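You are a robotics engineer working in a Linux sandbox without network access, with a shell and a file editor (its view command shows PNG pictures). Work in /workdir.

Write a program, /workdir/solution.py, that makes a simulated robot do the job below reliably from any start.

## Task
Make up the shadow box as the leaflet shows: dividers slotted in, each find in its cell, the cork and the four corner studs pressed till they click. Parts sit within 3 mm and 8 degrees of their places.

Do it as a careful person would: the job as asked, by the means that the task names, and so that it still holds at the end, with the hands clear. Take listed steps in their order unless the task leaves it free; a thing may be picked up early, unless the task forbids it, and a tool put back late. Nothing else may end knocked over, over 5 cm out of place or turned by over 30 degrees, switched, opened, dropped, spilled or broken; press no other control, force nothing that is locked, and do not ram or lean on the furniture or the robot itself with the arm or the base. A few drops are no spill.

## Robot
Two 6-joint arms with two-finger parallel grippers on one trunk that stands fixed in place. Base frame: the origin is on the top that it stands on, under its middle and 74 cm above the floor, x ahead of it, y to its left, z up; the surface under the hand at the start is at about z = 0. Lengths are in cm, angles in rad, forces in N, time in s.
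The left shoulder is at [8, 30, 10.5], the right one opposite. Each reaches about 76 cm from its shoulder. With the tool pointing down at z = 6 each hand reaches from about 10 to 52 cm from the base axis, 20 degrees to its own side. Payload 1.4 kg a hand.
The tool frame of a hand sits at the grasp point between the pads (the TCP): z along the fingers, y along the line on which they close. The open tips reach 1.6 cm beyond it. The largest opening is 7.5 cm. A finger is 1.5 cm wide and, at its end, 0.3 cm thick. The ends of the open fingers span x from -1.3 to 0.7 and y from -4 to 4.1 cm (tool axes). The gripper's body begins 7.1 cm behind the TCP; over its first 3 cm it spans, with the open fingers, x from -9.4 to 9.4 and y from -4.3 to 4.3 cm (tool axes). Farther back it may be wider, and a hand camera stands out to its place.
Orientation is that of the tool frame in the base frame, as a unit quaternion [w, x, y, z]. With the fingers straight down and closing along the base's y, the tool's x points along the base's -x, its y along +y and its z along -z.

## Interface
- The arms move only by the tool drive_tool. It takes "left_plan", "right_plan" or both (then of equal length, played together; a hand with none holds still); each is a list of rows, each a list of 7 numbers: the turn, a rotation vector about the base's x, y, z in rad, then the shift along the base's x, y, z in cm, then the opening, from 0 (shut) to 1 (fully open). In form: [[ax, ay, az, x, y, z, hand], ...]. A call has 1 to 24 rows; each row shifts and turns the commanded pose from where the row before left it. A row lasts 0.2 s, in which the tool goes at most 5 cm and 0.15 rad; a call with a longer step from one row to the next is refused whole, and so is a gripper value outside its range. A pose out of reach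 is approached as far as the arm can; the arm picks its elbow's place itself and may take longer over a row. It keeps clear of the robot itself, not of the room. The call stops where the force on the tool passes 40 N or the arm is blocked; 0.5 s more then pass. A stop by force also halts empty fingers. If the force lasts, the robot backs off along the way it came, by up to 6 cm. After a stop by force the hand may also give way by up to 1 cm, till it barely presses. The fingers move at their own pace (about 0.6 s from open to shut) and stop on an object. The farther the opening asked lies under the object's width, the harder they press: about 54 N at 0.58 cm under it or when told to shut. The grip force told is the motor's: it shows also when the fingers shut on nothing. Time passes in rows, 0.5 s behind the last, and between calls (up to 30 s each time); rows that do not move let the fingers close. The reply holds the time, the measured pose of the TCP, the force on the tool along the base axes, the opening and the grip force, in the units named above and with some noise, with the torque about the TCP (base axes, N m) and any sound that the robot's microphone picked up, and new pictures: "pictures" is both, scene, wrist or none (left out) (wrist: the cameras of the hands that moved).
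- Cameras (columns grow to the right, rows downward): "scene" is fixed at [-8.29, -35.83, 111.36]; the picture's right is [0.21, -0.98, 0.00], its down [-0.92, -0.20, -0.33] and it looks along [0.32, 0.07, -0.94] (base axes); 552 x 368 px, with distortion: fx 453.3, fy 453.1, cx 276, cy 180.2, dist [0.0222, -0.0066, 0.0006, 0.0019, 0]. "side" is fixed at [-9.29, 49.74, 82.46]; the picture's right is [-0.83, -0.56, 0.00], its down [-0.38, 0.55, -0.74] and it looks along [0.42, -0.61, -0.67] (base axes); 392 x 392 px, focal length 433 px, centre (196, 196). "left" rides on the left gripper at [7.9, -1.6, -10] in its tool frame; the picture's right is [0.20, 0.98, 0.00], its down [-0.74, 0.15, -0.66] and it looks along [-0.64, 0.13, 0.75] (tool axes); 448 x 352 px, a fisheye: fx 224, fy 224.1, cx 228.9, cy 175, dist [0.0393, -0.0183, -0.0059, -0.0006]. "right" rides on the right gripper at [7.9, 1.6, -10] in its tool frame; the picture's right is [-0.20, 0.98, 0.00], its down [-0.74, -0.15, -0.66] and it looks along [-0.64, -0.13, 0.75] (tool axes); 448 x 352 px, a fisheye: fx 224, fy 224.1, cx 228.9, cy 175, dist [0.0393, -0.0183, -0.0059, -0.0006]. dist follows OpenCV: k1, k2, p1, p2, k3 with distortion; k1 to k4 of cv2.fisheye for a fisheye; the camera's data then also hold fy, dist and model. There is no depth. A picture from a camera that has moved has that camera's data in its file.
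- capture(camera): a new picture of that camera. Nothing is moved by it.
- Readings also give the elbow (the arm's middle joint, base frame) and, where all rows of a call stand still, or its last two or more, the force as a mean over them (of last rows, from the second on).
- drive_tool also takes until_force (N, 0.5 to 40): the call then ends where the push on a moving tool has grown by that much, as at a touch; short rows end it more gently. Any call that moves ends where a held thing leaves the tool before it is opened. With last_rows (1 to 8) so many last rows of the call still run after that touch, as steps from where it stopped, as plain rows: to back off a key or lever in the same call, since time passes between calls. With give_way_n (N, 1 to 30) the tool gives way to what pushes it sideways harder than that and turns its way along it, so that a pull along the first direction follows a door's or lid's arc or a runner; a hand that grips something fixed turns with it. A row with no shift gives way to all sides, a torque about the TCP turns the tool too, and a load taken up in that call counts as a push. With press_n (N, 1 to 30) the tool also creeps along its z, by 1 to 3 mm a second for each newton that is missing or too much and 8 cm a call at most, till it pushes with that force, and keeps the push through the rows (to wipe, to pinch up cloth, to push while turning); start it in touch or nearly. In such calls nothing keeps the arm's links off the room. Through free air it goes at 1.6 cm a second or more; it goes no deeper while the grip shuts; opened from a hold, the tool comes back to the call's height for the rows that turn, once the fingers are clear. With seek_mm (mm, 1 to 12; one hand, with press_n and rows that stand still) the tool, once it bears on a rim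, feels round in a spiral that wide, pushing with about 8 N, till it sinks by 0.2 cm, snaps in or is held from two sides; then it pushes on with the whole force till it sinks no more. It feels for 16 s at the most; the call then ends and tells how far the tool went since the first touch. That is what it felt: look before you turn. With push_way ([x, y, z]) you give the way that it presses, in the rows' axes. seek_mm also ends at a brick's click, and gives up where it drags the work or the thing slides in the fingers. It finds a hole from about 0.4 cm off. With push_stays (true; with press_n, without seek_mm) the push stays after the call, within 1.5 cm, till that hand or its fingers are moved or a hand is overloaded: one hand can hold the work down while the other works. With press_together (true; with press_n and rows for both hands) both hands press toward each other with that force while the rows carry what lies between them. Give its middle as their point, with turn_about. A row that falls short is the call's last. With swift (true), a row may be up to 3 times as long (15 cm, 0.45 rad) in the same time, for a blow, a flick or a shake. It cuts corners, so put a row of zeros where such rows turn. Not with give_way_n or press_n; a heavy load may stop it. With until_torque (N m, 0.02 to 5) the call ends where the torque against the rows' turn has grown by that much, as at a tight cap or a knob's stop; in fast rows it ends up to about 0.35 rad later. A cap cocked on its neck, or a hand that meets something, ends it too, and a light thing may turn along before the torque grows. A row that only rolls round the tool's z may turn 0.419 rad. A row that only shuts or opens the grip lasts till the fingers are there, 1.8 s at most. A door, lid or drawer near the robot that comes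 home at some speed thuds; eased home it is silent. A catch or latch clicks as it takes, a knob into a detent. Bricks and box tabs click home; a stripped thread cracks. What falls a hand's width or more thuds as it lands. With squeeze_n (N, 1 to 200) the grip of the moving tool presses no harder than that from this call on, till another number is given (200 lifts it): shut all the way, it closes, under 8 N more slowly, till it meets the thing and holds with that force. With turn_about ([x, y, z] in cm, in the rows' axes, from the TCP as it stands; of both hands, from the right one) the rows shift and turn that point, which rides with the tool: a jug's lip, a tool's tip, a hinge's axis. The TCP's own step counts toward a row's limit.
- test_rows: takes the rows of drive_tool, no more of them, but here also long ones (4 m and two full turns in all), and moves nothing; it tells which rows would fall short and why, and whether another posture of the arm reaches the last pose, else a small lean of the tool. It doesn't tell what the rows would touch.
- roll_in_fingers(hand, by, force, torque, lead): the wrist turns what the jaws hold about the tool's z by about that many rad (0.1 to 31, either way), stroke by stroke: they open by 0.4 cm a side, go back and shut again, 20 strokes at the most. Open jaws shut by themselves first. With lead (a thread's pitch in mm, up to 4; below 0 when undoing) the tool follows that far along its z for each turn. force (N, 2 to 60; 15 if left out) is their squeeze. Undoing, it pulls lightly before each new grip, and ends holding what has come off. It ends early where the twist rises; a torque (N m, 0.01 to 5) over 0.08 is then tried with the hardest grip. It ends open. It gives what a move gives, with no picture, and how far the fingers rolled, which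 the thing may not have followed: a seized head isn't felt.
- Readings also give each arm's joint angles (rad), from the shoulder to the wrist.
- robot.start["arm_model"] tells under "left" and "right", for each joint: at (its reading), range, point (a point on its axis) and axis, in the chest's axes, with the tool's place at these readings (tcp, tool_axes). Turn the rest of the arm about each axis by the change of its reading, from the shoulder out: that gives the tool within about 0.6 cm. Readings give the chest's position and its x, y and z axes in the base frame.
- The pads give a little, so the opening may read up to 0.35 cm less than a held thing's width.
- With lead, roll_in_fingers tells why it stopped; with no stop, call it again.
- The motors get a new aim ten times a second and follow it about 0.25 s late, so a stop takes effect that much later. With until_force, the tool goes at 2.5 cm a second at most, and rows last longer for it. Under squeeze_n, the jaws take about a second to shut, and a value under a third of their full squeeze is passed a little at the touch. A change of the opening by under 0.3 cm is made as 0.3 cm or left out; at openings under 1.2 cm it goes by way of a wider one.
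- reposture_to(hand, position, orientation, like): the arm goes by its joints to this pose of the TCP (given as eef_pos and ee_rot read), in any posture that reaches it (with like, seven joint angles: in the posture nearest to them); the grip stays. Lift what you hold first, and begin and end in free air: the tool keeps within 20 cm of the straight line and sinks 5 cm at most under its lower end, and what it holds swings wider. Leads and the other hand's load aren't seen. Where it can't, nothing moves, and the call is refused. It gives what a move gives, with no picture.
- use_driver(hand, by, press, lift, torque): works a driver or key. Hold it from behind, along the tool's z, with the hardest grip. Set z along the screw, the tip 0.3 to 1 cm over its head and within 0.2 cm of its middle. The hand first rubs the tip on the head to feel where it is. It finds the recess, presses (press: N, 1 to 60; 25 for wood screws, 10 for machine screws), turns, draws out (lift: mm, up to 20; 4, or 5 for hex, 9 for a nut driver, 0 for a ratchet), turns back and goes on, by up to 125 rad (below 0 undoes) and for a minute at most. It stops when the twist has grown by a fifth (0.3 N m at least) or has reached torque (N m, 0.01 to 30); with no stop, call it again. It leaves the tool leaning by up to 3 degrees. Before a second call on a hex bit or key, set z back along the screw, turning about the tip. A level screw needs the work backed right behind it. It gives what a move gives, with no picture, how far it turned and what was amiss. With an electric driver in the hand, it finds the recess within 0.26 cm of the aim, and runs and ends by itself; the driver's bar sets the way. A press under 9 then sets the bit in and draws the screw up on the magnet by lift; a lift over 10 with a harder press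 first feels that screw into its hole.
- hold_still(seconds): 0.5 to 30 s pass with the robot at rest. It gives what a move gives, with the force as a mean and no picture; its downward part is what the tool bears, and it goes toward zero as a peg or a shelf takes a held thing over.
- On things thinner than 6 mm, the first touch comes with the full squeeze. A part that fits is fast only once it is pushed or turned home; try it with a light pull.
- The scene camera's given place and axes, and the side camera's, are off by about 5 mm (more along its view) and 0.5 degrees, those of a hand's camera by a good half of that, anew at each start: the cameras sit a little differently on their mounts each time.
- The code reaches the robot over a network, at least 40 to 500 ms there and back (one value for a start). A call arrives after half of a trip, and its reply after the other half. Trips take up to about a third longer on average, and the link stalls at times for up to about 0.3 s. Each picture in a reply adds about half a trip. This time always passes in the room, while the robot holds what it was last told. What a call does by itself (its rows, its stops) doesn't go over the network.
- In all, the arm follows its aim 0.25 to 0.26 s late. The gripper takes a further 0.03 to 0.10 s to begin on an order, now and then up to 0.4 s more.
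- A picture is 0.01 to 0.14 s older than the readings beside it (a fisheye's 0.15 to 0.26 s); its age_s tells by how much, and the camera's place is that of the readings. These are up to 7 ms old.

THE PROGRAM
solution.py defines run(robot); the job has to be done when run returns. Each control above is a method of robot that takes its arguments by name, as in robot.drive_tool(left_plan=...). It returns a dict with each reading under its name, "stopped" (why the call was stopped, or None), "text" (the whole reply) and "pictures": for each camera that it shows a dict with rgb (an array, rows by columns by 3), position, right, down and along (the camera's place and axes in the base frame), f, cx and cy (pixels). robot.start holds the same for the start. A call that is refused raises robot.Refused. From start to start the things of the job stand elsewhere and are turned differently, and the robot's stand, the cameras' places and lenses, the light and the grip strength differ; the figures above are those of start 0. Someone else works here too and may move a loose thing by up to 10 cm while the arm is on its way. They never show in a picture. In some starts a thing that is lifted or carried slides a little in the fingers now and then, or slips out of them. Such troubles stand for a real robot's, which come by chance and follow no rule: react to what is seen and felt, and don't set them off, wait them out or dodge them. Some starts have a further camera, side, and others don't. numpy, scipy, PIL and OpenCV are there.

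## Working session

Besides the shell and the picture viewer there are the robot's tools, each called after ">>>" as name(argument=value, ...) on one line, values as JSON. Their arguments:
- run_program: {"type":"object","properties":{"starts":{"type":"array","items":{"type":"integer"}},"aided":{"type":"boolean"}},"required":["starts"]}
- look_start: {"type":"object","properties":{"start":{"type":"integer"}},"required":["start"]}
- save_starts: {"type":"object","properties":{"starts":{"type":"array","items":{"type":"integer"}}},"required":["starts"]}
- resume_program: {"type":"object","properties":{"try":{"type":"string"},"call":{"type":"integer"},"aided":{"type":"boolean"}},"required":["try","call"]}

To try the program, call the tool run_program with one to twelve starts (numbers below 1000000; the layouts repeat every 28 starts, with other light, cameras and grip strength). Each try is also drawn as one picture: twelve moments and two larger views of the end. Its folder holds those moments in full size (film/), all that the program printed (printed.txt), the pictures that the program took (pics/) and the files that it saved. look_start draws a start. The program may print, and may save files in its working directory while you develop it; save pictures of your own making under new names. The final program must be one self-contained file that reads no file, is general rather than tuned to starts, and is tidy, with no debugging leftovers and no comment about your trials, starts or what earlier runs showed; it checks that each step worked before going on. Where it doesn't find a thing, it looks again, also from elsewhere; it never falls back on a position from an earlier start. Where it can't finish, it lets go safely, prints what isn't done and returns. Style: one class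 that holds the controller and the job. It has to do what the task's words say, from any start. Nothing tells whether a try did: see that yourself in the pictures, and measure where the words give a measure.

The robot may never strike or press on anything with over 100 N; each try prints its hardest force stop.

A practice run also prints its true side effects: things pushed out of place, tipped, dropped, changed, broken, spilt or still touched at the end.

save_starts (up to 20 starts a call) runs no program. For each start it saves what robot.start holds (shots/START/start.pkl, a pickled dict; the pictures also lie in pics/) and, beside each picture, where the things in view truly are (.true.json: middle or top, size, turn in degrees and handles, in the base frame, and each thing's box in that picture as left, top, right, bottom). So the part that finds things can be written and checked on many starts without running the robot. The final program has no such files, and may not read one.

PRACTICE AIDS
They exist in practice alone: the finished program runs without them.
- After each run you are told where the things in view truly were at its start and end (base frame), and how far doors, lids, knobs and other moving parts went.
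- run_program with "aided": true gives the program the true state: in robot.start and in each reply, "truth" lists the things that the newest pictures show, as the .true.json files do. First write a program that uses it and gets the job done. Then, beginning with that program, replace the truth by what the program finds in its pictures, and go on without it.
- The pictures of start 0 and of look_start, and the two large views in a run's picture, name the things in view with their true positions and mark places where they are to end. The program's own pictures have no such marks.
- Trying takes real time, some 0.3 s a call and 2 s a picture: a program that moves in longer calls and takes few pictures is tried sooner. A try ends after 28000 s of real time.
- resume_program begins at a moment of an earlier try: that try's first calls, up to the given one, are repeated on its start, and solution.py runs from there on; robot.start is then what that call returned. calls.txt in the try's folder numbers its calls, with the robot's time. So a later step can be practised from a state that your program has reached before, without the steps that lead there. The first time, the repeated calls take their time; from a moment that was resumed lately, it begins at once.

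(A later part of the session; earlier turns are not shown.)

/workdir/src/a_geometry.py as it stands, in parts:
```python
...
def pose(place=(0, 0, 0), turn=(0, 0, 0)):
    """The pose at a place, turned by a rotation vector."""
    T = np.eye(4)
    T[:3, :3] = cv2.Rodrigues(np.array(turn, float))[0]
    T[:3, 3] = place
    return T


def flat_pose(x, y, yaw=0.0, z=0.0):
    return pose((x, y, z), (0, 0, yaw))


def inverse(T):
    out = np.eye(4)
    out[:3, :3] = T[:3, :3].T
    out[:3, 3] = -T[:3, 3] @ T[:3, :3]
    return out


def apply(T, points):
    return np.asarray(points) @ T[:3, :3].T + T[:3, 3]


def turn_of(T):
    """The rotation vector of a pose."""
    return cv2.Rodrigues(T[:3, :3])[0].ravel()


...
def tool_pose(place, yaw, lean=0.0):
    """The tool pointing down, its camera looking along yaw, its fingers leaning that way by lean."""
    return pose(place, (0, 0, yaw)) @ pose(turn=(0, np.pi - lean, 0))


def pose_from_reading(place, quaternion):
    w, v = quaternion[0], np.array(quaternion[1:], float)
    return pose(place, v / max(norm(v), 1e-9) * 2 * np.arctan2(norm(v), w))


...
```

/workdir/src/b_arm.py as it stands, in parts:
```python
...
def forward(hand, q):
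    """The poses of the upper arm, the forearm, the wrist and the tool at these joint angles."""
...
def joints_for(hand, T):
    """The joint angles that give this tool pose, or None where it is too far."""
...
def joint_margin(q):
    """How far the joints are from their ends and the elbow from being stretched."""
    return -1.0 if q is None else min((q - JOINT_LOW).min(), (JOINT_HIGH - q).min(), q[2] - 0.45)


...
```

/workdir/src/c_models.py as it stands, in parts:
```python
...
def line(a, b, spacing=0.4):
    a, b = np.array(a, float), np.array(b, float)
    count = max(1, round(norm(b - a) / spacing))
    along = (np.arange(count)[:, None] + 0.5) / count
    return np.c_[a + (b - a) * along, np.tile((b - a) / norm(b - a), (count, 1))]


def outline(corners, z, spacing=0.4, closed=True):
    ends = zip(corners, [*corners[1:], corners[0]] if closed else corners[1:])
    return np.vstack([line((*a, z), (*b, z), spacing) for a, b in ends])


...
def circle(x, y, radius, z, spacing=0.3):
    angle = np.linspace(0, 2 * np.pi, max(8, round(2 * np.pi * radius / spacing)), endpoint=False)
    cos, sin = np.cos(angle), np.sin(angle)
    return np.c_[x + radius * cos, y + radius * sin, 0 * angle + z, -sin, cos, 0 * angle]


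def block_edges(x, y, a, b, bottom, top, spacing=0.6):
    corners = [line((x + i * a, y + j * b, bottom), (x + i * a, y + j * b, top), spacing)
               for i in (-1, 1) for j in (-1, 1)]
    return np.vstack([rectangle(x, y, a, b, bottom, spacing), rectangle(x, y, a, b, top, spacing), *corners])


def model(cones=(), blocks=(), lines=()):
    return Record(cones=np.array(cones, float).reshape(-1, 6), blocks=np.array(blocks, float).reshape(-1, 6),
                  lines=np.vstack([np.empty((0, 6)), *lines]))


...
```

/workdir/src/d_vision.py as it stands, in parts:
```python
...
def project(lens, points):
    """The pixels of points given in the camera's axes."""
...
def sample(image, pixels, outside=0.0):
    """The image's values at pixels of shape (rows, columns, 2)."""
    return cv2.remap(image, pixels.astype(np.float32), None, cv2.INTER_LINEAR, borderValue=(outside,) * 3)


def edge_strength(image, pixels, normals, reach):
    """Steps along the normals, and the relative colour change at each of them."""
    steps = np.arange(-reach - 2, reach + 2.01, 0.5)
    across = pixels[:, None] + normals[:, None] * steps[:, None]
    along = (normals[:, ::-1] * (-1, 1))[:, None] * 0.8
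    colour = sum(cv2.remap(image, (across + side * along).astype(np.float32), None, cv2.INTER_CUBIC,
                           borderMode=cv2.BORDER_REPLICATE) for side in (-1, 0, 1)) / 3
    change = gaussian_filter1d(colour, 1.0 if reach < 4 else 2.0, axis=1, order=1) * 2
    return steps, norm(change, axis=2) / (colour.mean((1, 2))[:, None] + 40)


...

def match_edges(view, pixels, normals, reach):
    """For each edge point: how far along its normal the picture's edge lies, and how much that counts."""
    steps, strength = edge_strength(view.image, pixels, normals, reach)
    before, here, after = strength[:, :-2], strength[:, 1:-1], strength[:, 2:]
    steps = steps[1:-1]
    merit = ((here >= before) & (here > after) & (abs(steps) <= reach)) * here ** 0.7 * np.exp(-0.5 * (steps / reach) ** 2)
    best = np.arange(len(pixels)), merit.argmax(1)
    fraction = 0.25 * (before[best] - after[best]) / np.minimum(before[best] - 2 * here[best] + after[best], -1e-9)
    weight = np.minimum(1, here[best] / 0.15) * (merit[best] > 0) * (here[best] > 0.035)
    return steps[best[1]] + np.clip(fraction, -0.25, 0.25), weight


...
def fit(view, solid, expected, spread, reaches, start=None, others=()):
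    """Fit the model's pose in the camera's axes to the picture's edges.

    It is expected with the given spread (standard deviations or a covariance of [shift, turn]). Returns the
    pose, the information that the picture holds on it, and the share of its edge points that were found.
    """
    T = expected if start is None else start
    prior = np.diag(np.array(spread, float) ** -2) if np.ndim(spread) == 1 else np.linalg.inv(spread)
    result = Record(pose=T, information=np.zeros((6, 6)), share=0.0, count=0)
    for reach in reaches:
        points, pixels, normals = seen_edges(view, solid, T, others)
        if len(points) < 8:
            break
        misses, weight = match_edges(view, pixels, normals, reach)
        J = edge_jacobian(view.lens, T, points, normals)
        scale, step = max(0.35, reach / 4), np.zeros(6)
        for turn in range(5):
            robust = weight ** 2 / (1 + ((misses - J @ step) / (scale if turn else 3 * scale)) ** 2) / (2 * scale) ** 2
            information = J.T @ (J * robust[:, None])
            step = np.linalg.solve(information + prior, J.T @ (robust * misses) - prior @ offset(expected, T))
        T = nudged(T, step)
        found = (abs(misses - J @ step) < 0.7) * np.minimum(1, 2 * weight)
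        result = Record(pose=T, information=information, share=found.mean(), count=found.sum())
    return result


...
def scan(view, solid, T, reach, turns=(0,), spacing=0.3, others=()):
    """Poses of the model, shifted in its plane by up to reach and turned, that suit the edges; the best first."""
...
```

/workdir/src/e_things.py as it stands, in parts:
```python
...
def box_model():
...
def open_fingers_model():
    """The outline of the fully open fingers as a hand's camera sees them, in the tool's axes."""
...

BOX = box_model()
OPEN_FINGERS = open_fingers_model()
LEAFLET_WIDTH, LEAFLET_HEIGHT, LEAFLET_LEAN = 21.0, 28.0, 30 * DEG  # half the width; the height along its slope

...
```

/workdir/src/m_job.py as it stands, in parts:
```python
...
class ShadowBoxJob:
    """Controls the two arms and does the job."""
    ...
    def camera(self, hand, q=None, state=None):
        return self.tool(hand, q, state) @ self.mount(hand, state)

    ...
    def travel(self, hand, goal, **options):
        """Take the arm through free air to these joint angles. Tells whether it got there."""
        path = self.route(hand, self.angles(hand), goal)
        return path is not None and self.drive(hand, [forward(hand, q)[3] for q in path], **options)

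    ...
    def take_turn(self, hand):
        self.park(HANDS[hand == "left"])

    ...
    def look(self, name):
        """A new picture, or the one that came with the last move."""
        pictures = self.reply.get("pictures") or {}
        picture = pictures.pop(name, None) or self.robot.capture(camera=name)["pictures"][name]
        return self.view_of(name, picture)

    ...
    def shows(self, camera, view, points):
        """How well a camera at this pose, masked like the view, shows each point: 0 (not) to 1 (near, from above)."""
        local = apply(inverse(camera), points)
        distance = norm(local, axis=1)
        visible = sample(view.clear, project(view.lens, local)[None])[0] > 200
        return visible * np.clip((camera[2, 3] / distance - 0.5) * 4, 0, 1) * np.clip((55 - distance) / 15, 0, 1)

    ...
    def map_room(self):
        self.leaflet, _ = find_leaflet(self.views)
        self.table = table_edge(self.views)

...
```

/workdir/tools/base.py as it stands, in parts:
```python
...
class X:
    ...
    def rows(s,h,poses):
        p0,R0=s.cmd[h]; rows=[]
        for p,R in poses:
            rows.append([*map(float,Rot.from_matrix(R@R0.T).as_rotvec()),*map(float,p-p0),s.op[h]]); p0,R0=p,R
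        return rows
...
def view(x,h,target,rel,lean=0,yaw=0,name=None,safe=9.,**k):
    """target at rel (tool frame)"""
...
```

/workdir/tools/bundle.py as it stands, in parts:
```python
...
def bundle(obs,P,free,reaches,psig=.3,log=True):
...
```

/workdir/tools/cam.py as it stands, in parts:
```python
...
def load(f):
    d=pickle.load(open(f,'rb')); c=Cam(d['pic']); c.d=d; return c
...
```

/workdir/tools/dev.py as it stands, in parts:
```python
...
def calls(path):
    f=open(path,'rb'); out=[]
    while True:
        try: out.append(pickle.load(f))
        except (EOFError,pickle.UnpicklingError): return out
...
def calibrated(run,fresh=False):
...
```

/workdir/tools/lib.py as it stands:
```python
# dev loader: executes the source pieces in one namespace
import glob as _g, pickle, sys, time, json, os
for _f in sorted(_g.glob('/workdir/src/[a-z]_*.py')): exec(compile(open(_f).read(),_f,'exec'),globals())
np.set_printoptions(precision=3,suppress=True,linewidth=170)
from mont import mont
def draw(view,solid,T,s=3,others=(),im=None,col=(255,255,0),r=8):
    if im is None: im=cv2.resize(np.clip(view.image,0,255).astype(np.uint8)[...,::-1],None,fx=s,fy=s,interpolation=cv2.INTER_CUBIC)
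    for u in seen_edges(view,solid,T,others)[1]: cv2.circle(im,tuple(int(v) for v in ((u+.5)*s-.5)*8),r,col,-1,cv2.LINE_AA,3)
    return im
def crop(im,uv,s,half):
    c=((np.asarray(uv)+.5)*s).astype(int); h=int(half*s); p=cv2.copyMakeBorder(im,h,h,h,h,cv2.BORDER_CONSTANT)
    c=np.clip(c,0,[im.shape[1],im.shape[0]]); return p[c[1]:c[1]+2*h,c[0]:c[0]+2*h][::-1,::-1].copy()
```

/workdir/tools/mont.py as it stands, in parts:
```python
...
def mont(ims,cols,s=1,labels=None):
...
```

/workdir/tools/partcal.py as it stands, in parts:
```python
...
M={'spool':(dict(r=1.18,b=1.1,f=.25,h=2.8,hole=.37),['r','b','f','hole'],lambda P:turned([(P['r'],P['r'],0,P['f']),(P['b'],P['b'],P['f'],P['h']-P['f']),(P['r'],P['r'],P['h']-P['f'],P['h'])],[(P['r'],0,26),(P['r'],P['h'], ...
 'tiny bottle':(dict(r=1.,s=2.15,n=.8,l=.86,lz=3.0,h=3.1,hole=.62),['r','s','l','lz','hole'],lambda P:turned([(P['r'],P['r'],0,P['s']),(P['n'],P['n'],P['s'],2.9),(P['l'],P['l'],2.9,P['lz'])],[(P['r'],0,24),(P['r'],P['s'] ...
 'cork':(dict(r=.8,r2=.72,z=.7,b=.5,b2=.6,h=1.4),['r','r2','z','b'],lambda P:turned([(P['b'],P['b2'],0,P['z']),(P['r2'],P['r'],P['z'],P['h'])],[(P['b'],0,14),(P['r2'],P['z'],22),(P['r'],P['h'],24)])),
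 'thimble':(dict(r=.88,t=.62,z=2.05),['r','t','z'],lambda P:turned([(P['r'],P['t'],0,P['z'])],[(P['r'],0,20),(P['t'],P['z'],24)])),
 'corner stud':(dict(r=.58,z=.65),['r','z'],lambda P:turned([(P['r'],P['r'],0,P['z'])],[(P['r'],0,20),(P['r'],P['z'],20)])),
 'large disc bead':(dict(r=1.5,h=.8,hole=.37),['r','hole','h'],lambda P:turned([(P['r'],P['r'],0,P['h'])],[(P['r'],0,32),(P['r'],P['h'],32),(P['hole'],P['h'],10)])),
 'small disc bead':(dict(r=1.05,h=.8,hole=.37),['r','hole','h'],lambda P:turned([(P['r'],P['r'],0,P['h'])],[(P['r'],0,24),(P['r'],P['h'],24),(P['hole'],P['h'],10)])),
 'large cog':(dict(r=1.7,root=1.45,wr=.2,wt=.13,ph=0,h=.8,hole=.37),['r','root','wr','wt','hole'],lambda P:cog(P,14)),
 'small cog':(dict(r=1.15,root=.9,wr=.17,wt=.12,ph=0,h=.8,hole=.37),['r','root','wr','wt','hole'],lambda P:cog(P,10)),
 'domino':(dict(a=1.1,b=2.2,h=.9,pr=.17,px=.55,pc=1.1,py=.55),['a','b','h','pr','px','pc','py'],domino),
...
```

View /workdir/v/a.png

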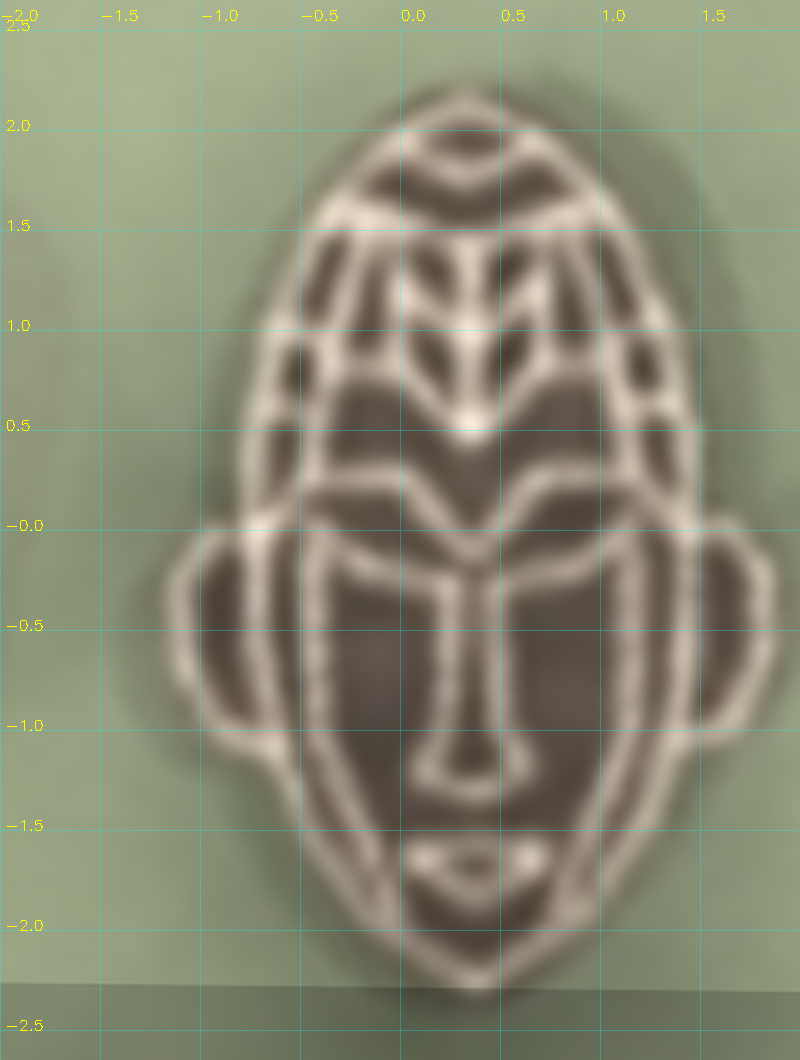

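```bash
cd /workdir; python - <<'EOF'
p='src/c_models.py'; s=open(p).read()
s=s.replace('''def model(cones=(), blocks=(), lines=()):
    return Record(cones=np.array(cones, float).reshape(-1, 6), blocks=np.array(blocks, float).reshape(-1, 6),
                  lines=np.vstack([np.empty((0, 6)), *lines]))
''','''def model(cones=(), blocks=(), lines=(), drawn=False):
    """A solid; where it is drawn, its lines are light strokes rather than edges."""
    return Record(cones=np.array(cones, float).reshape(-1, 6), blocks=np.array(blocks, float).reshape(-1, 6),
                  lines=np.vstack([np.empty((0, 6)), *lines]), drawn=drawn)


def turned_model(cones, rings):
    """A round solid from cones (bottom radius, top radius, bottom, top) and its sharp rings (radius, z)."""
    return model([(0, 0, *cone) for cone in cones], lines=[circle(0, 0, radius, z, 0.22) for radius, z in rings])
''')
open(p,'w').write(s)
p='src/d_vision.py'; s=open(p).read()
s=s.replace('''def edge_strength(image, pixels, normals, reach):
    """Steps along the normals, and the relative colour change at each of them."""''','''def edge_strength(image, pixels, normals, reach, drawn):
    """Steps along the normals, and how strong an edge, or a light stroke, lies at each of them."""''')
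s=s.replace('''    change = gaussian_filter1d(colour, 1.0 if reach < 4 else 2.0, axis=1, order=1) * 2
''','''    if drawn:
        change = np.maximum(gaussian_filter1d(colour, 1.5, axis=1) - gaussian_filter1d(colour, 3.0, axis=1), 0) * 2
    else:
        change = gaussian_filter1d(colour, 1.0 if reach < 4 else 2.0, axis=1, order=1) * 2
''')
s=s.replace("def match_edges(view, pixels, normals, reach):","def match_edges(view, pixels, normals, reach, drawn=False):").replace("edge_strength(view.image, pixels, normals, reach)","edge_strength(view.image, pixels, normals, reach, drawn)")
s=s.replace("misses, weight = match_edges(view, pixels, normals, reach)","misses, weight = match_edges(view, pixels, normals, reach, solid.drawn)")
open(p,'w').write(s)
EOF
cat > tools/rackcal.py <<'EOF'
import sys; sys.path.insert(0,'/workdir/tools')
from dev import *
from bundle import bundle
data=pickle.load(open('/workdir/v/hover.pkl','rb'))
def ln(a,b,n):
    a,b=np.array(a,float),np.array(b,float); t=(np.arange(n)[:,None]+.5)/n; return np.c_[a+(b-a)*t,np.tile((b-a)/norm(b-a),(n,1))]
def prism(c,t,ns):
    L=[]
    for (a,b),n in zip(zip(c,c[1:]+c[:1]),ns):
        L+=[ln((a[0],y,a[1]),(b[0],y,b[1]),n) for y in(-t,t)]+[ln((a[0],-t,a[1]),(a[0],t,a[1]),2)]
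    return L
def long_(P):
    a,t,h,w,d=P['a'],P['t'],P['h'],P['w'],P['d']; c=[(-a,0),(a,0),(a,h)]; ns=[40,5]
    for x in(6,0,-6): c+=[(x+w,h),(x+w,d),(x-w,d),(x-w,h)]; ns+=[10,3,1,3]
    c+=[(-a,h)]; ns+=[10,5]
    xs=[-a,-6-w,-6+w,-w,w,6-w,6+w,a]
    return model([],[(0,0,a,t,0,d)]+[((u+v)/2,0,(v-u)/2,t,0,h) for u,v in zip(xs[::2],xs[1::2])],prism(c,t,ns))
def short_(P):
    a,t,h,w,d=P['a'],P['t'],P['h'],P['w'],P['d']; c=[(-a,0),(-w,0),(-w,d),(w,d),(w,0),(a,0),(a,h),(-a,h)]
    return model([],[(0,0,a,t,d,h)]+[(s*(a+w)/2,0,(a-w)/2,t,0,h) for s in(-1,1)],prism(c,t,[10,3,1,3,10,5,24,5]))
def rack_(P):
    def blk(x,y,a,b,z0,z1,n,m):
        c=[(x-a,y-b),(x+a,y-b),(x+a,y+b),(x-a,y+b)]
        return [ln((*p,z1),(*q,z1),k) for p,q,k in zip(c,c[1:]+c[:1],(n,m,n,m))]
    B=[(0,0,P['a'],P['b'],0,.5)]+[(i*P['cx'],y+j*P['cy'],P['ca'],P['cb'],.5,P['ch']) for i in(-1,1) for j in(-1,1) for y in(-6.75,-2.25,2.25,6.75)]
    return model([],B,blk(*B[0],18,30)+[l for b in B[1:] for l in blk(*b,3,1)])
M={'long':(dict(a=12.15,t=.2,h=2.6,w=.25,d=1.3),['a','t','h','w','d'],long_),'short':(dict(a=6.45,t=.2,h=2.6,w=.25,d=1.3),['a','t','h','w','d'],short_),
   'rack':(dict(a=5.3,b=8.75,cx=4,cy=.5,ca=.8,cb=.25,ch=1.1),['a','b','cx','cy','ca','cb','ch'],rack_)}
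ims=[]
for name in M:
    P,free,build=M[name]; obs=[]
    for d in data:
        if ('short' if name=='rack' else name) not in d.x['name']: continue
        v=d.view; v.image=v.image.astype(np.float32)
        T=inverse(v.camera)@flat_pose(*d.x['centre'][:2],d.x['yaw']*DEG,.5); others=[]
        if name=='rack':
            xs=sorted({e.x['centre'][0] for e in data if e.run==d.run and 'short' in e.x['name']}); T=inverse(v.camera)@flat_pose(xs[0]+2.25,d.x['centre'][1],-np.pi/2)
        c=scan(v,build(P),T,1.6,np.arange(-4,5,1)*DEG,.2)[:3]
        if not c: continue
        fs=[fit(v,build(P),t,[1,1,.15,.008,.008,.1],(3,2,2,1.5)) for t in c]; i=int(np.argmax([f.count for f in fs])); f=fs[i]
        if f.share>.4: obs.append(Record(view=v,T=f.pose,expected=c[i],spread=[1,1,.15,.008,.008,.1],build=build,group=len(obs),share=f.share,T0=T))
    print(name,len(obs),np.array([o.share for o in obs]).round(2)); P=bundle(obs,P,free,(4,3,3,2,2,1.5,1.5,1.5))
    print('  z',np.array([(o.view.camera@o.T)[2,3] for o in obs]).round(2))
    for o in obs[1:3]: ims.append(draw(o.view,build(P),o.T,2,r=8)[::-1,::-1][160:,60:-60].copy())
cv2.imwrite('/workdir/v/a.png',mont(ims,2,1))
EOF
python tools/rackcal.py
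```

```text
long 11 [0.85 0.92 0.8  0.87 0.81 0.83 0.96 0.82 0.84 0.91 0.81]
res 0.16 a=12.152(24) t=0.207(2) h=2.514(20) w=0.267(5) d=1.218(31)
  z [0.26 0.53 0.49 0.56 0.48 0.4  0.39 0.41 0.45 0.4  0.55]
short 36 [0.93 1.   0.82 0.92 0.99 0.83 0.89 0.95 0.8  0.86 1.   0.71 0.87 0.84 0.73 0.83 1.   0.7  0.88 0.99 0.88 0.89 0.99 0.85 0.89 0.86 0.79 0.87 0.8  0.86 0.91 1.   0.74
 0.91 0.86 0.69]
res 0.16 a=6.387(14) t=0.204(2) h=2.491(11) w=0.259(8) d=1.288(30)
  z [0.42 0.47 0.41 0.36 0.48 0.33 0.32 0.37 0.35 0.56 0.61 0.56 0.57 0.52 0.56 0.55 0.52 0.51 0.53 0.58 0.49 0.52 0.56 0.46 0.52 0.5  0.44 0.53 0.58 0.55 0.55 0.47 0.62
 0.56 0.5  0.62]
rack 29 [0.59 0.5  0.51 0.63 0.52 0.54 0.55 0.46 0.46 0.47 0.44 0.47 0.5  0.44 0.55 0.52 0.48 0.46 0.44 0.5  0.53 0.52 0.45 0.41 0.45 0.42 0.48 0.44 0.46]
res 0.28 a=5.483(5) b=8.480(8) cx=4.003(5) cy=0.530(2) ca=0.764(4) cb=0.273(2) ch=1.211(12)
  z [-0.21 -0.27  0.28 -0.25 -0.29 -0.02 -0.27 -0.19 -0.3   0.08  0.02  0.02  0.11 -0.05 -0.03 -0.11  0.19 -0.07 -0.05 -0.08 -0.04 -0.05 -0.03  0.01  0.   -0.08  0.05  0.01
 -0.06]
```

```bash
cd /workdir; python - <<'EOF'
p='src/e_things.py'; s=open(p).read()
s=s.replace('''BOX = box_model()
OPEN_FINGERS = open_fingers_model()
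''','''def rack_model():
    clips = [(i * 4, y + j * 0.53, 0.78, 0.27, PLATE, 1.2) for i in (-1, 1) for j in (-1, 1) for y in (-6.75, -2.25, 2.25, 6.75)]
    return model(blocks=[(0, 0, RACK_WIDTH, RACK_LENGTH, 0, PLATE), *clips])


def divider_model(half_length, notches, from_top):
    """A strip that stands on its edge along x, notched to half its height."""
    open_side, whole_side, middle = (2.55, 0.03, 1.27) if from_top else (0.03, 2.55, 1.3)
    ends = [-half_length, *[x + side * 0.26 for x in notches for side in (-1, 1)], half_length]
    corners, blocks = [], [(0, 0, half_length, 0.205, *sorted((whole_side, middle)))]
    for a, b in zip(ends[::2], ends[1::2]):
        corners += [(a, middle), (a, open_side), (b, open_side), (b, middle)]
        blocks.append(((a + b) / 2, 0, (b - a) / 2, 0.205, 0.03, 2.55))
    corners[0], corners[-1] = (-half_length, whole_side), (half_length, whole_side)
    lines = []
    for (x, z), (next_x, next_z) in zip(corners, corners[1:] + corners[:1]):
        lines += [line((x, y, z), (next_x, y, next_z), 0.45) for y in (-0.205, 0.205)]
        lines.append(line((x, -0.205, z), (x, 0.205, z), 0.14))
    return model(blocks=blocks, lines=lines)


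def disc_model(radius):
    return turned_model([(radius, radius, 0.03, 0.77)], [(radius, 0.03), (radius, 0.77), (0.36, 0.77)])


def cog_model(teeth, radius, half_tooth):
    tooth = [(radius - 0.23, -half_tooth), (radius, -half_tooth), (radius, half_tooth), (radius - 0.23, half_tooth)]
    corners = [corner for k in range(teeth) for corner in tooth @ flat_pose(0, 0, -2 * np.pi * (k + 0.6) / teeth)[:2, :2]]
    return model([(0, 0, radius - 0.05, radius - 0.05, 0, 0.78)], lines=[outline(corners, 0.78, 1), circle(0, 0, 0.36, 0.78, 0.22)])


def domino_model():
    pips = [circle(i * 0.55, j * 1.1 + i * 0.55, 0.165, 0.86) for i in (-1, 0, 1) for j in (-1, 1)]
    block = (0, 0, 1.085, 2.18, 0.03, 0.86)
    return model(blocks=[block], lines=[block_edges(*block, 0.3), *pips])


def mask_model():
    """The mask with its hair toward y: the strokes of its outline, ears, face, brows, eyes, nose, hair and mouth."""
    strokes = [[(0, 2.22), (0.34, 2.01), (0.69, 1.68), (0.95, 1.16), (1.1, 0.51), (1.08, -0.49), (1.03, -0.97),
                (0.82, -1.44), (0.52, -1.87), (0, -2.21)],
               [(1.27, 0.08), (1.45, -0.19), (1.47, -0.52), (1.28, -0.92), (1.1, -0.98)],
               [(0.54, 1.5), (0.71, 0.91), (0.79, 0.36), (0.78, -0.89), (0.6, -1.39), (0.43, -1.77)],
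               [(0, -0.06), (0.35, 0.33), (0.72, 0.33)], [(0.17, -0.2), (0.52, -0.13), (0.7, 0)],
               [(0.13, -0.3), (0.13, -0.87), (0.24, -1.13), (0, -1.25)], [(0, 0.55), (0.37, 0.9), (0.6, 0.89)],
               [(0, 1.52), (0.55, 1.62)], [(0, -1.52), (0.3, -1.57), (0, -1.77)]]
    lines = [outline(np.multiply(stroke, (side, 1)), 0.88, 0.22, closed=False) for stroke in strokes for side in (-1, 1)]
    return model([(0, y, 0.8, 0.8, 0, 0.87) for y in (-1.45, 1.45)],
                 [(0, 0, 1.12, 1.4, 0, 0.87), (0, -0.42, 1.5, 0.45, 0, 0.87)], lines, drawn=True)


PLATE, RACK_LENGTH, RACK_WIDTH = 0.5, 8.5, 5.5
BOX, RACK, OPEN_FINGERS = box_model(), rack_model(), open_fingers_model()
SPOOL = turned_model([(1.17, 1.17, 0, 0.33), (1.14, 1.14, 0.33, 2.47), (1.17, 1.17, 2.47, 2.8)],
                     [(1.17, 0), (1.17, 2.47), (1.17, 2.8), (0.355, 2.8)])
BOTTLE = turned_model([(0.94, 0.94, 0, 2.0), (0.8, 0.81, 2.0, 2.97)], [(0.94, 0), (0.94, 2.0), (0.81, 2.97), (0.6, 3.1)])
CORK = turned_model([(0.38, 0.6, 0, 0.4), (0.7, 0.78, 0.4, 1.4)], [(0.38, 0), (0.7, 0.4), (0.78, 1.4)])
THIMBLE = turned_model([(0.93, 0.62, 0, 2.13)], [(0.93, 0), (0.605, 2.13)])
STUD = turned_model([(0.63, 0.63, 0, 0.56)], [(0.63, 0), (0.63, 0.56)])
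''')
open(p,'w').write(s)
EOF
cat > /tmp/t7.py <<'EOF'
import sys; sys.path.insert(0,'/workdir/tools')
from dev import *
import collections
K={'red spool':(SPOOL,2.8,(.6,.95)),'teal spool':(SPOOL,2.8,(.6,.95)),'tiny bottle':(BOTTLE,2.6,(.2,.6)),'cork':(CORK,1.4,(.2,.5)),'thimble':(THIMBLE,2.13,(.15,.4)),'corner stud':(STUD,.6,(.2,.45)),
'large disc bead':(disc_model(1.46),.77,(.6,1.2)),'small disc bead':(disc_model(1.),.77,(.55,.8)),'large cog':(cog_model(14,1.66,.18),.78,(.6,1.2)),'small cog':(cog_model(10,1.12,.16),.78,(.55,.75)),
'domino':(domino_model(),.86,(.4,.85)),'resin mask':(mask_model(),.88,(.4,.9)),'long divider':(divider_model(12.13,(-6,0,6),True),2.55,None),'short divider':(divider_model(6.41,(0,),False),2.55,None)}
out=collections.defaultdict(list); studs={}
for run in ['011_start0','011_start1','011_start2','011_start3','012_start4','012_start5','012_start8','012_start9']:
    job=calibrated(run); tr={}
    for c in job.calls:
        for x in c[2].get('truth') or []: tr[(x['name'],round(x['centre'][0]),round(x['centre'][1]))]=x
    for x in tr.values():
        if x['name'] not in K: continue
        sol,z,rr=K[x['name']]; pts=np.vstack([circle(0,0,r,z)[:,:3] for r in rr]) if rr else line((-5,0,z),(5,0,z))[:,:3]
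        W=flat_pose(*x['centre'][:2],x['yaw']*DEG,x['foot_top_z'][0])
        for v in job.views:
            if not v.hand: continue
            sh=job.shows(v.camera,v,apply(W,pts*1.5)).min()
            if sh<.3 or np.random.rand()<.5*(len(job.views)>30): continue
            c=scan(v,sol,inverse(v.camera)@W,1.8,np.arange(-4,5,2)*DEG if 'spool' not in x['name'] else [0],.2)
            if not c: continue
            f=fit(v,sol,c[0],[.5,.5,.15,.01,.01,.1],(2.5,2,1.5))
            t=sample(v.tones,project(v.lens,apply(f.pose,pts))[None])[0]
            out[x['name']].append((*np.median(t,0),f.share,sh,norm(f.pose[:3,3]),int(run.split('start')[1])))
pickle.dump(dict(out),open('/workdir/v/col.pkl','wb'))
im=np.full((900,1500,3),255,np.uint8)
for i,(k,v) in enumerate(out.items()):
    v=np.array(v); g=v[v[:,3]>.5]; print(k,len(v),'share',np.percentile(v[:,3],[10,50,90]).round(2),*[np.percentile(g[:,j],[3,25,50,75,97]).round(2) for j in range(3)])
    col=[int(c) for c in cv2.cvtColor(np.uint8([[[i*13,255,230-90*(i%2)]]]),cv2.COLOR_HSV2BGR)[0,0]]
    for r in g: cv2.putText(im,k[0]+k.split()[-1][:2],(int(600+r[0]*330),int(400-r[1]*550)),0,.35,col)
cv2.imwrite('/workdir/v/a.png',im)
EOF
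time python /tmp/t7.py
```

```text
red spool 30 share [0.85 0.89 0.96] [0.81 0.88 0.93 1.04 1.23] [-0.51 -0.45 -0.42 -0.4  -0.37] [-1.   -0.46 -0.23 -0.06  0.01]
teal spool 36 share [0.81 0.86 0.96] [-0.98 -0.91 -0.87 -0.82 -0.68] [0.33 0.39 0.42 0.44 0.5 ] [-0.68 -0.33 -0.1  -0.01  0.12]
tiny bottle 42 share [0.4  0.79 0.87] [-0.99 -0.88 -0.82 -0.65 -0.33] [-0.13 -0.12 -0.1  -0.09 -0.07] [-1.05 -0.74 -0.61 -0.5   0.04]
large cog 23 share [0.89 0.96 0.99] [0.3  0.67 0.78 0.84 0.93] [0.12 0.19 0.23 0.26 0.28] [-0.22  0.08  0.18  0.29  0.44]
small cog 37 share [0.81 0.94 1.  ] [-0.1  -0.07 -0.06 -0.05 -0.03] [0.   0.   0.01 0.01 0.02] [-0.1   0.25  0.43  0.48  0.57]
large disc bead 40 share [0.87 0.94 0.97] [0.33 0.6  0.83 0.97 1.26] [-0.05 -0.    0.03  0.05  0.08] [-0.38 -0.04  0.09  0.27  0.45]
small disc bead 40 share [0.81 0.92 0.97] [-0.02  0.02  0.05  0.06  0.14] [0.2  0.41 0.45 0.48 0.53] [-0.61 -0.29 -0.14  0.02  0.33]
domino 31 share [0.87 0.93 0.98] [-0.11 -0.08 -0.06  0.05  0.15] [0.01 0.02 0.03 0.04 0.05] [0.01 0.41 0.54 0.59 0.68]
resin mask 41 share [0.32 0.54 0.94] [0.04 0.05 0.05 0.06 0.11] [-0.   -0.    0.01  0.02  0.02] [-0.7  -0.32 -0.17 -0.11 -0.07]
thimble 45 share [0.64 0.76 0.83] [-0.17 -0.12 -0.05  0.03  0.1 ] [-0.    0.    0.01  0.02  0.05] [-0.17  0.12  0.37  0.6   0.72]
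long divider 13 share [0.83 0.87 0.89] [0.39 0.42 0.48 0.56 0.65] [0.07 0.07 0.08 0.09 0.09] [-0.81 -0.1   0.15  0.19  0.39]
short divider 61 share [0.62 0.88 0.98] [0.33 0.42 0.44 0.49 0.59] [0.05 0.07 0.08 0.08 0.1 ] [-0.46 -0.06  0.15  0.27  0.39]
cork 40 share [0.8  0.88 0.97] [0.63 0.67 0.69 0.73 0.76] [0.11 0.11 0.12 0.12 0.13] [-0.27 -0.17  0.    0.15  0.27]
corner stud 17 share [0.82 0.88 0.98] [0.61 0.76 0.85 1.08 1.19] [0.2  0.25 0.29 0.33 0.36] [-0.67 -0.55 -0.44 -0.27  0.03]
real	1m22.532s
user	1m18.545s
sys	0m1.224s
```

```bash
cd /workdir; cat > /tmp/t8.py <<'EOF'
import sys; sys.path.insert(0,'/workdir/tools')
from dev import *
for run in ['012_start4','012_start5','012_start8','012_start9']:
    C=calls(f'/workdir/runs/{run}/calls.pkl'); s=C[0][2]
    aim={h:pose_from_reading(s[h+'_eef_pos'],s[h+'_ee_rot']) for h in HANDS}; rows={h:[] for h in HANDS}; tm=[]; last=0
    for name,k,r in C[1:]:
        if name!='drive_tool': continue
        for h in HANDS:
            if h+'_plan' not in k: continue
            qs=[joints_for(h,aim[h])]
            for row in k[h+'_plan']:
                T=aim[h].copy(); T[:3,:3]=pose(turn=row[:3])[:3,:3]@T[:3,:3]; T[:3,3]+=row[3:6]; aim[h]=T; qs.append(joints_for(h,T))
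            q=joints_for(h,pose_from_reading(r[h+'_eef_pos'],r[h+'_ee_rot']))
            if norm(k[h+'_plan'][-1][:6])==0 and len(qs)>4: rows[h].append(np.r_[q-qs[-1],qs[-1]-qs[-5],q-np.delete(r[h+'_joint angles'],2)])
            tm.append(r['time']-last-.2*len(k[h+'_plan'])); last=r['time']
            if r['stopped'] or 'reach' in r['text']: print(r['text'][:200])
    print(run,'overhead',np.median(tm))
    for h in HANDS:
        R=np.array(rows[h]); print(h,len(R))
        for sgn in(1,-1): print('   ',sgn,' '.join('%6.1f±%3.1f'%(np.mean(R[R[:,6+j]*sgn>.015,j])*1e3,np.std(R[R[:,6+j]*sgn>.015,j])*1e3) if (R[:,6+j]*sgn>.015).any() else '    --    ' for j in range(6)))
print(r['text'])
EOF
python /tmp/t8.py
```

```text
time: 82.9
left_eef_pos: [12.09, 4.89, 9.68]
left_ee_rot: [-0.036, 0.927, 0.36, 0.102]
left_force: [1.7, 5.6, -0.7]
left_wrist_torque: [-0.12, 0.15, -0.18]
left_opening: 7.5
left_finger_force: 0.0
lefTraceback (most recent call last):
  File "/tmp/t8.py", line 14, in <module>
    if norm(k[h+'_plan'][-1][:6])==0 and len(qs)>4: rows[h].append(np.r_[q-qs[-1],qs[-1]-qs[-5],q-np.delete(r[h+'_joint angles'],2)])
                                                                         ~^~~~~~~
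TypeError: unsupported operand type(s) for -: 'float' and 'NoneType'
```

```bash
cd /workdir; sed -i "s/if r\['stopped'\] or 'reach' in r\['text'\]: print(r\['text'\]\[:200\])/if r['stopped'] or 'reach' in r['text']: print(run,h,r['stopped'],r['text'][-260:],np.array(qs[-6:])); aim[h]=pose_from_reading(r[h+'_eef_pos'],r[h+'_ee_rot'])/" /tmp/t8.py; python /tmp/t8.py
```

```text
012_start4 left None _joint angles: [-0.293, -0.353, 0.0, 1.358, 0.499, 1.574, 0.003]
right_elbow: [-0.81, -28.01, 35.31]
left joints allow a turn about the tool's z of: [0.873, 0.0]
chest position: [0.01, 0.01, 10.5]
chest axes: [[1.0, 0.0, 0.0], [0.0, 1.0, 0.0], [0.0, 0.0, 1.0]] [[ 1.711  0.448  1.461  1.313  1.84  -1.178]
 [ 1.748  0.52   1.371  1.32   1.87  -1.273]
 [ 1.786  0.592  1.282  1.326  1.901 -1.368]
 [ 1.804  0.627  1.238  1.33   1.916 -1.415]
 [ 1.804  0.627  1.238  1.33   1.916 -1.415]
 [ 1.804  0.627  1.238  1.33   1.916 -1.415]]
012_start4 left None t_joint angles: [-0.297, -0.351, 0.0, 1.354, 0.499, 1.574, 0.002]
right_elbow: [-0.8, -27.9, 35.29]
left joints allow a turn about the tool's z of: [0.0, -1.047]
chest position: [0.01, 0.01, 10.5]
chest axes: [[1.0, 0.0, 0.0], [0.0, 1.0, 0.0], [0.0, 0.0, 1.0]] [[ 0.276 -0.606  2.451  1.249  1.251 -0.875]
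 [ 0.29  -0.652  2.471  1.245  1.237 -0.984]
 [ 0.305 -0.699  2.492  1.241  1.222 -1.093]
 [ 0.312 -0.722  2.502  1.239  1.215 -1.148]
 [ 0.312 -0.722  2.502  1.239  1.215 -1.148]
 [ 0.312 -0.722  2.502  1.239  1.215 -1.148]]
012_start4 left None t_joint angles: [-0.297, -0.351, 0.0, 1.354, 0.499, 1.574, 0.002]
right_elbow: [-0.8, -27.9, 35.29]
left joints allow a turn about the tool's z of: [0.0, -1.047]
chest position: [0.01, 0.01, 10.5]
chest axes: [[1.0, 0.0, 0.0], [0.0, 1.0, 0.0], [0.0, 0.0, 1.0]] [[ 0.848 -0.08   2.208  1.306  1.629 -0.321]
 [ 0.932 -0.048  2.195  1.309  1.666 -0.355]
 [ 1.015 -0.017  2.182  1.311  1.703 -0.389]
 [ 1.057 -0.001  2.176  1.312  1.722 -0.406]
 [ 1.057 -0.001  2.176  1.312  1.722 -0.406]
 [ 1.057 -0.001  2.176  1.312  1.722 -0.406]]
012_start4 left None ht_joint angles: [-0.297, -0.351, 0.0, 1.354, 0.499, 1.574, 0.002]
right_elbow: [-0.8, -27.9, 35.29]
left joints allow a turn about the tool's z of: [0.524, 0.0]
chest position: [0.01, 0.01, 10.5]
chest axes: [[1.0, 0.0, 0.0], [0.0, 1.0, 0.0], [0.0, 0.0, 1.0]] [[ 0.616 -0.592  2.442  1.25   1.747  0.8  ]
 [ 0.684 -0.644  2.464  1.248  1.82   0.958]
 [ 0.753 -0.696  2.488  1.243  1.892  1.115]
 [ 0.787 -0.722  2.502  1.239  1.928  1.194]
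 [ 0.787 -0.722  2.502  1.239  1.928  1.194]
 [ 0.787 -0.722  2.502  1.239  1.928  1.194]]
012_start4 right None the arm can: row 24 (row 24: the arm would meet the robot's body; short by 1.1 cm and 0.035 rad)
right joints allow a turn about the tool's z of: [2.618, -1.571]
chest position: [0.01, 0.01, 10.5]
chest axes: [[1.0, 0.0, 0.0], [0.0, 1.0, 0.0], [0.0, 0.0, 1.0]] [[-1.42  -0.159  1.834  1.38   1.642 -0.27 ]
 [-1.484 -0.163  1.929  1.378  1.646 -0.286]
 [-1.548 -0.161  2.027  1.368  1.65  -0.302]
 [-1.612 -0.151  2.125  1.348  1.654 -0.317]
 [-1.677 -0.129  2.222  1.318  1.658 -0.333]
 [-1.709 -0.113  2.27   1.298  1.66  -0.34 ]]
012_start4 right None as the arm can: row 20 (row 20: the arm would meet the robot's body; short by 0.5 cm and 0.087 rad)
right joints allow a turn about the tool's z of: [2.094, 0.0]
chest position: [0.01, 0.01, 10.5]
chest axes: [[1.0, 0.0, 0.0], [0.0, 1.0, 0.0], [0.0, 0.0, 1.0]] [[ 1.39  -0.064  2.199  1.253  1.696 -0.2  ]
 [ 1.448 -0.064  2.21   1.268  1.686 -0.271]
 [ 1.506 -0.065  2.221  1.282  1.677 -0.341]
 [ 1.536 -0.065  2.227  1.29   1.672 -0.376]
 [ 1.536 -0.065  2.227  1.29   1.672 -0.376]
 [ 1.536 -0.065  2.227  1.29   1.672 -0.376]]
012_start4 right None r as the arm can: row 2 (row 2: the arm would meet the robot's body; short by 0.7 cm and 0.122 rad)
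right joints allow a turn about the tool's z of: [2.269, 0.0]
chest position: [0.01, 0.01, 10.5]
chest axes: [[1.0, 0.0, 0.0], [0.0, 1.0, 0.0], [0.0, 0.0, 1.0]] [[ 1.308 -0.682  2.457  1.287  1.862  0.965]
 [ 1.294 -0.737  2.48   1.289  1.876  1.073]
 [ 1.28  -0.793  2.502  1.29   1.891  1.181]
 [ 1.273 -0.821  2.514  1.291  1.899  1.235]
 [ 1.273 -0.821  2.514  1.291  1.899  1.235]
 [ 1.273 -0.821  2.514  1.291  1.899  1.235]]
012_start4 right None ar as the arm can: row 6 (row 6: the arm would meet the robot's body; short by 0.4 cm and 0.14 rad)
right joints allow a turn about the tool's z of: [0.873, 0.0]
chest position: [0.01, 0.01, 10.5]
chest axes: [[1.0, 0.0, 0.0], [0.0, 1.0, 0.0], [0.0, 0.0, 1.0]] [[ 0.654 -0.695  2.466  1.291  1.211 -0.945]
 [ 0.672 -0.745  2.485  1.291  1.196 -1.052]
 [ 0.689 -0.796  2.504  1.291  1.18  -1.159]
 [ 0.698 -0.821  2.514  1.291  1.172 -1.212]
 [ 0.698 -0.821  2.514  1.291  1.172 -1.212]
 [ 0.698 -0.821  2.514  1.291  1.172 -1.212]]
012_start4 right None  as the arm can: row 6 (row 6: the arm would meet the robot's body; short by 2.1 cm and 0.105 rad)
right joints allow a turn about the tool's z of: [0.0, -0.698]
chest position: [0.01, 0.01, 10.5]
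chest axes: [[1.0, 0.0, 0.0], [0.0, 1.0, 0.0], [0.0, 0.0, 1.0]] [[ 1.481 -0.466  2.366  1.181  1.689  0.698]
 [ 1.7   -0.506  2.387  1.147  1.766  0.866]
 [ 1.919 -0.546  2.413  1.107  1.844  1.035]
 [ 2.029 -0.567  2.429  1.085  1.883  1.12 ]
 [ 2.029 -0.567  2.429  1.085  1.883  1.12 ]
 [ 2.029 -0.567  2.429  1.085  1.883  1.12 ]]
012_start4 overhead 0.9000000000000012
left 25
    1 -106.3±219.2  -70.6±141.9  -19.1±53.0   -6.6±6.0  -91.8±134.6  -30.9±116.7
    -1   17.2±21.0   49.4±122.9   73.0±161.5   -9.1±8.7   18.1±33.1  191.3±335.3
right 39
    1  -36.0±118.8   -1.8±5.4  -33.1±78.9   -3.3±5.9  -32.6±68.5 -126.8±379.4
    -1   20.4±53.5   83.5±207.1    8.6±6.4   12.1±21.4   18.2±45.0   76.0±253.9
012_start5 left None ht_joint angles: [-0.29, -0.344, 0.0, 1.346, 0.504, 1.581, 0.002]
right_elbow: [-0.61, -27.98, 35.39]
left joints allow a turn about the tool's z of: [1.571, 0.0]
chest position: [0.0, 0.01, 10.5]
chest axes: [[1.0, 0.0, 0.0], [0.0, 1.0, 0.0], [0.0, 0.0, 1.0]] [[-0.182 -0.465  2.393  1.189  1.202 -0.795]
 [-0.164 -0.511  2.418  1.177  1.19  -0.901]
 [-0.147 -0.556  2.443  1.166  1.177 -1.008]
 [-0.138 -0.579  2.456  1.16   1.171 -1.061]
 [-0.138 -0.579  2.456  1.16   1.171 -1.061]
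 [-0.138 -0.579  2.456  1.16   1.171 -1.061]]
012_start5 overhead 0.899999999999999
left 20
    1   -7.4±27.2   -5.0±4.9  -20.0±46.7  -10.2±3.6   -4.9±2.9   -6.6±4.2
    -1    7.3±5.1   34.3±83.7    8.4±8.4    9.3±26.0    9.7±19.7   75.8±191.7
right 43
    1   -0.8±4.1    0.7±3.7   -6.7±5.1   -2.7±3.1   -2.6±1.4   -2.0±4.9
    -1    3.7±4.1   10.7±4.8   -1.8±6.0    3.6±5.1    5.7±2.9    8.9±4.4
012_start8 overhead 0.6999999999999771
left 23
    1   -2.4±2.1   -4.8±2.4   -4.8±2.6   -0.9±2.3   -4.4±1.5   -3.5±3.3
    -1    4.1±1.8    5.1±3.5    3.5±2.1    3.7±1.8    5.5±2.3    7.2±4.4
right 39
    1   -5.0±2.5   -8.2±2.5   -5.7±5.0   -3.1±4.1   -4.6±3.0   -4.1±5.4
    -1    3.8±3.5    4.5±4.5    5.9±6.0    3.4±6.0    4.0±3.3    4.1±3.1
012_start9 overhead 0.7000000000000055
left 25
    1   -3.5±4.3   -5.0±2.7   -1.3±2.7   -4.7±4.9   -3.2±1.1   -2.2±3.5
    -1    3.8±2.6    3.5±1.5    8.1±5.4    1.4±3.1    4.6±2.5    7.7±4.6
right 38
    1   -6.0±3.8   -3.7±6.1    2.2±4.3  -11.8±7.3   -4.7±1.7   -5.3±4.4
    -1   -0.0±3.1    6.0±4.0    8.3±11.6   -5.2±5.2    2.7±1.9    2.2±5.5
taken
```

```bash
cd /workdir; cat > /tmp/t9.py <<'EOF'
import sys; sys.path.insert(0,'/workdir/tools')
from dev import *
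np.set_printoptions(precision=1)
L=pickle.load(open('/workdir/runs/010_start6/log.pkl','rb')); h='right'; q0=None
for tag,(p,R),r in L[8:]:
    T=pose(p); T[:3,:3]=R.as_matrix() if hasattr(R,'as_matrix') else R
    qc=joints_for(h,T); q=joints_for(h,pose_from_reading(r[h+'_eef_pos'],r[h+'_ee_rot']))
    if q0 is None: q0=qc
    if tag in('y','z','still') or 1: print(tag,(qc-q0)*1e3,(q-qc)*1e3)
EOF
python /tmp/t9.py | awk 'NR<8 || NR>12' | cut -c1-110
```

```text
up [0. 0. 0. 0. 0. 0.] [-4.6  3.5  3.8  0.7 -0.5 -4.9]
dn [  0.    5.   73.8 -78.8   0.    0. ] [-5.  -0.9 -4.9  5.7 -2.  -5.3]
still [  0.    5.   73.8 -78.8   0.    0. ] [-3.1 -1.2 -3.7  4.9 -2.  -5.4]
still [  0.    5.   73.8 -78.8   0.    0. ] [-3.1 -1.6 -3.3  4.8 -2.  -5.4]
still [  0.    5.   73.8 -78.8   0.    0. ] [-3.1 -1.6 -3.3  4.8 -2.  -5.4]
up [0. 0. 0. 0. 0. 0.] [-2.2  3.9  5.8 -5.9 -2.2 -4.5]
slow [  0.    5.   73.8 -78.8   0.    0. ] [-1.5 -1.6 -2.9  4.4 -2.  -3.7]
slow [  0.    5.   73.8 -78.8   0.    0. ] [-2.3 -3.5 -4.8  6.1 -1.9 -2.6]
z [  0.    5.5  77.3 -82.8   0.    0. ] [-1.7 -3.7 -2.5  4.1 -1.9 -1.9]
z [  0.    5.9  80.8 -86.7   0.    0. ] [-2.6 -3.7 -5.4  6.9 -1.9 -0.9]
z [  0.    6.3  84.3 -90.6   0.    0. ] [-3.8 -4.  -5.7  5.6 -1.8 -2.1]
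z [  0.    6.8  87.8 -94.6   0.    0. ] [-2.9 -3.8 -2.4  4.1 -1.9 -1.2]
z [  0.    7.2  91.3 -98.5   0.    0. ] [-2.8 -4.5 -5.2  5.5 -1.8 -1.1]
z [   0.     7.7   94.7 -102.4    0.     0. ] [-3.8 -2.3 -8.   6.2 -1.8 -2.1]
z [   0.     8.2   98.2 -106.4    0.     0. ] [-3.1 -3.3 -5.3  4.5 -1.8 -1.4]
z [   0.     8.7  101.6 -110.3    0.     0. ] [-3.6 -4.6 -1.2  3.6 -1.9 -1.9]
z [   0.     9.3  105.  -114.2    0.     0. ] [-2.5 -4.8 -2.8  3.5 -1.8 -0.8]
z [   0.     9.8  108.4 -118.2    0.     0. ] [-3.2 -3.9 -3.   2.8 -1.8 -1.4]
y [   1.6    9.7  108.4 -118.2    0.     1.6] [-3.2 -3.5 -3.5  2.9 -1.8 -3.5]
y [   3.3    9.7  108.5 -118.2    0.     3.3] [-4.  -0.  -2.7  2.6 -2.  -4.3]
y [   4.9    9.7  108.5 -118.2    0.     4.9] [-5.3  0.  -2.8  2.6 -2.  -5.6]
y [   6.6    9.6  108.6 -118.2    0.     6.6] [-7.   0.1 -2.5  2.3 -2.  -7.3]
y [   8.2    9.6  108.6 -118.2    0.     8.2] [-4.7  0.  -2.4  2.2 -2.  -4.9]
y [   9.9    9.6  108.6 -118.2    0.     9.9] [-6.3 -0.3 -2.   2.2 -2.  -6.6]
y [  11.5    9.5  108.7 -118.2    0.    11.5] [ -7.8   1.7  -3.5   3.7  -2.1 -10. ]
y [  13.2    9.5  108.7 -118.2    0.    13.2] [-5.5  0.4 -2.8  4.3 -2.1 -7.7]
y [  11.5    9.5  108.7 -118.2    0.    11.5] [-5.1  0.2 -3.1  4.7 -2.1 -5.4]
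y [   9.9    9.6  108.6 -118.2    0.     9.9] [-3.5  0.3 -2.7  4.3 -2.1 -3.7]
y [   8.2    9.6  108.6 -118.2    0.     8.2] [-2.5 -0.8 -1.1  3.8 -2.1 -2.8]
y [   6.6    9.6  108.6 -118.2    0.     6.6] [-1.5 -0.1 -2.3  4.3 -2.1 -1.8]
y [   4.9    9.7  108.5 -118.2    0.     4.9] [ 0.2 -0.2 -2.2  4.3 -2.1 -0.1]
y [   3.3    9.7  108.5 -118.2    0.     3.3] [ 1.8 -0.2 -2.2  4.3 -2.1  1.5]
y [   1.6    9.7  108.4 -118.2    0.     1.6] [ 2.   0.  -0.8  0.6 -2.   3.7]
y [   0.     9.8  108.4 -118.2    0.     0. ] [ 2.6 -0.1 -1.1  1.  -2.   4.3]
y [  -1.6    9.8  108.3 -118.2    0.    -1.6] [ 3.6 -0.5 -0.7  1.  -2.   5.3]
y [  -3.3    9.9  108.3 -118.2    0.    -3.3] [ 5.3 -0.1 -1.   1.  -2.   7. ]
```

```bash
cd /workdir; cat > solution.py <<'EOF'
import sys; sys.path.insert(0,'/workdir/tools')
from dev import *
def run(robot):
    job=ShadowBoxJob(robot); job.views=[job.look(n) for n in list(job.reply['pictures'])]; job.map_room(); job.state[BOX_STATE]=200,0,0,0
    s=int(os.getcwd().split('start')[-1]); rng=np.random.default_rng(s); log=[]
    hand='right' if s%2 else 'left'; sg=1 if hand=='right' else -1
    job.take_turn(hand)
    for mode in(0,1):
        q0=np.array([0.0 if mode==0 else .75,0.15,1.65,1.34,np.pi/2,0]); print(job.travel(hand,q0,still=1,grip=4)); n=0
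        while n<130:
            if mode==0: az=rng.uniform(-.3,.3); r=rng.uniform(3,15); p=SHOULDER[hand][:2]+r*np.array([np.cos(az),np.sin(az)])
            else: a=rng.uniform(-1.7,.6); r=rng.uniform(5,13); p=r*np.array([np.cos(a),sg*np.sin(a)]); az=np.arctan2(*(p-SHOULDER[hand][:2])[::-1])
            q=joints_for(hand,tool_pose((*p,rng.uniform(1.5,8)),az+rng.uniform(-2,2),rng.uniform(-40,25)*DEG))
            if joint_margin(q)<.03: continue
            n+=1; qs=[q0+(q-q0)*t for t in np.linspace(0,1,25)[1:]**.6]; last=job.aim[hand]; rows=[]
            for x in qs:
                T=forward(hand,x)[3]; rows.append([*turn_of(T@inverse(last)).tolist(),*(T[:3,3]-last[:3,3]).tolist(),4/7.5]); last=T
            r=robot.test_rows(**{hand+'_plan':rows}); log.append((hand,mode,qs,r['text']))
    pickle.dump(log,open('log.pkl','wb')); print({k:v for k,v in r.items() if k!='text'})
EOF
```

```text
(no output)
```

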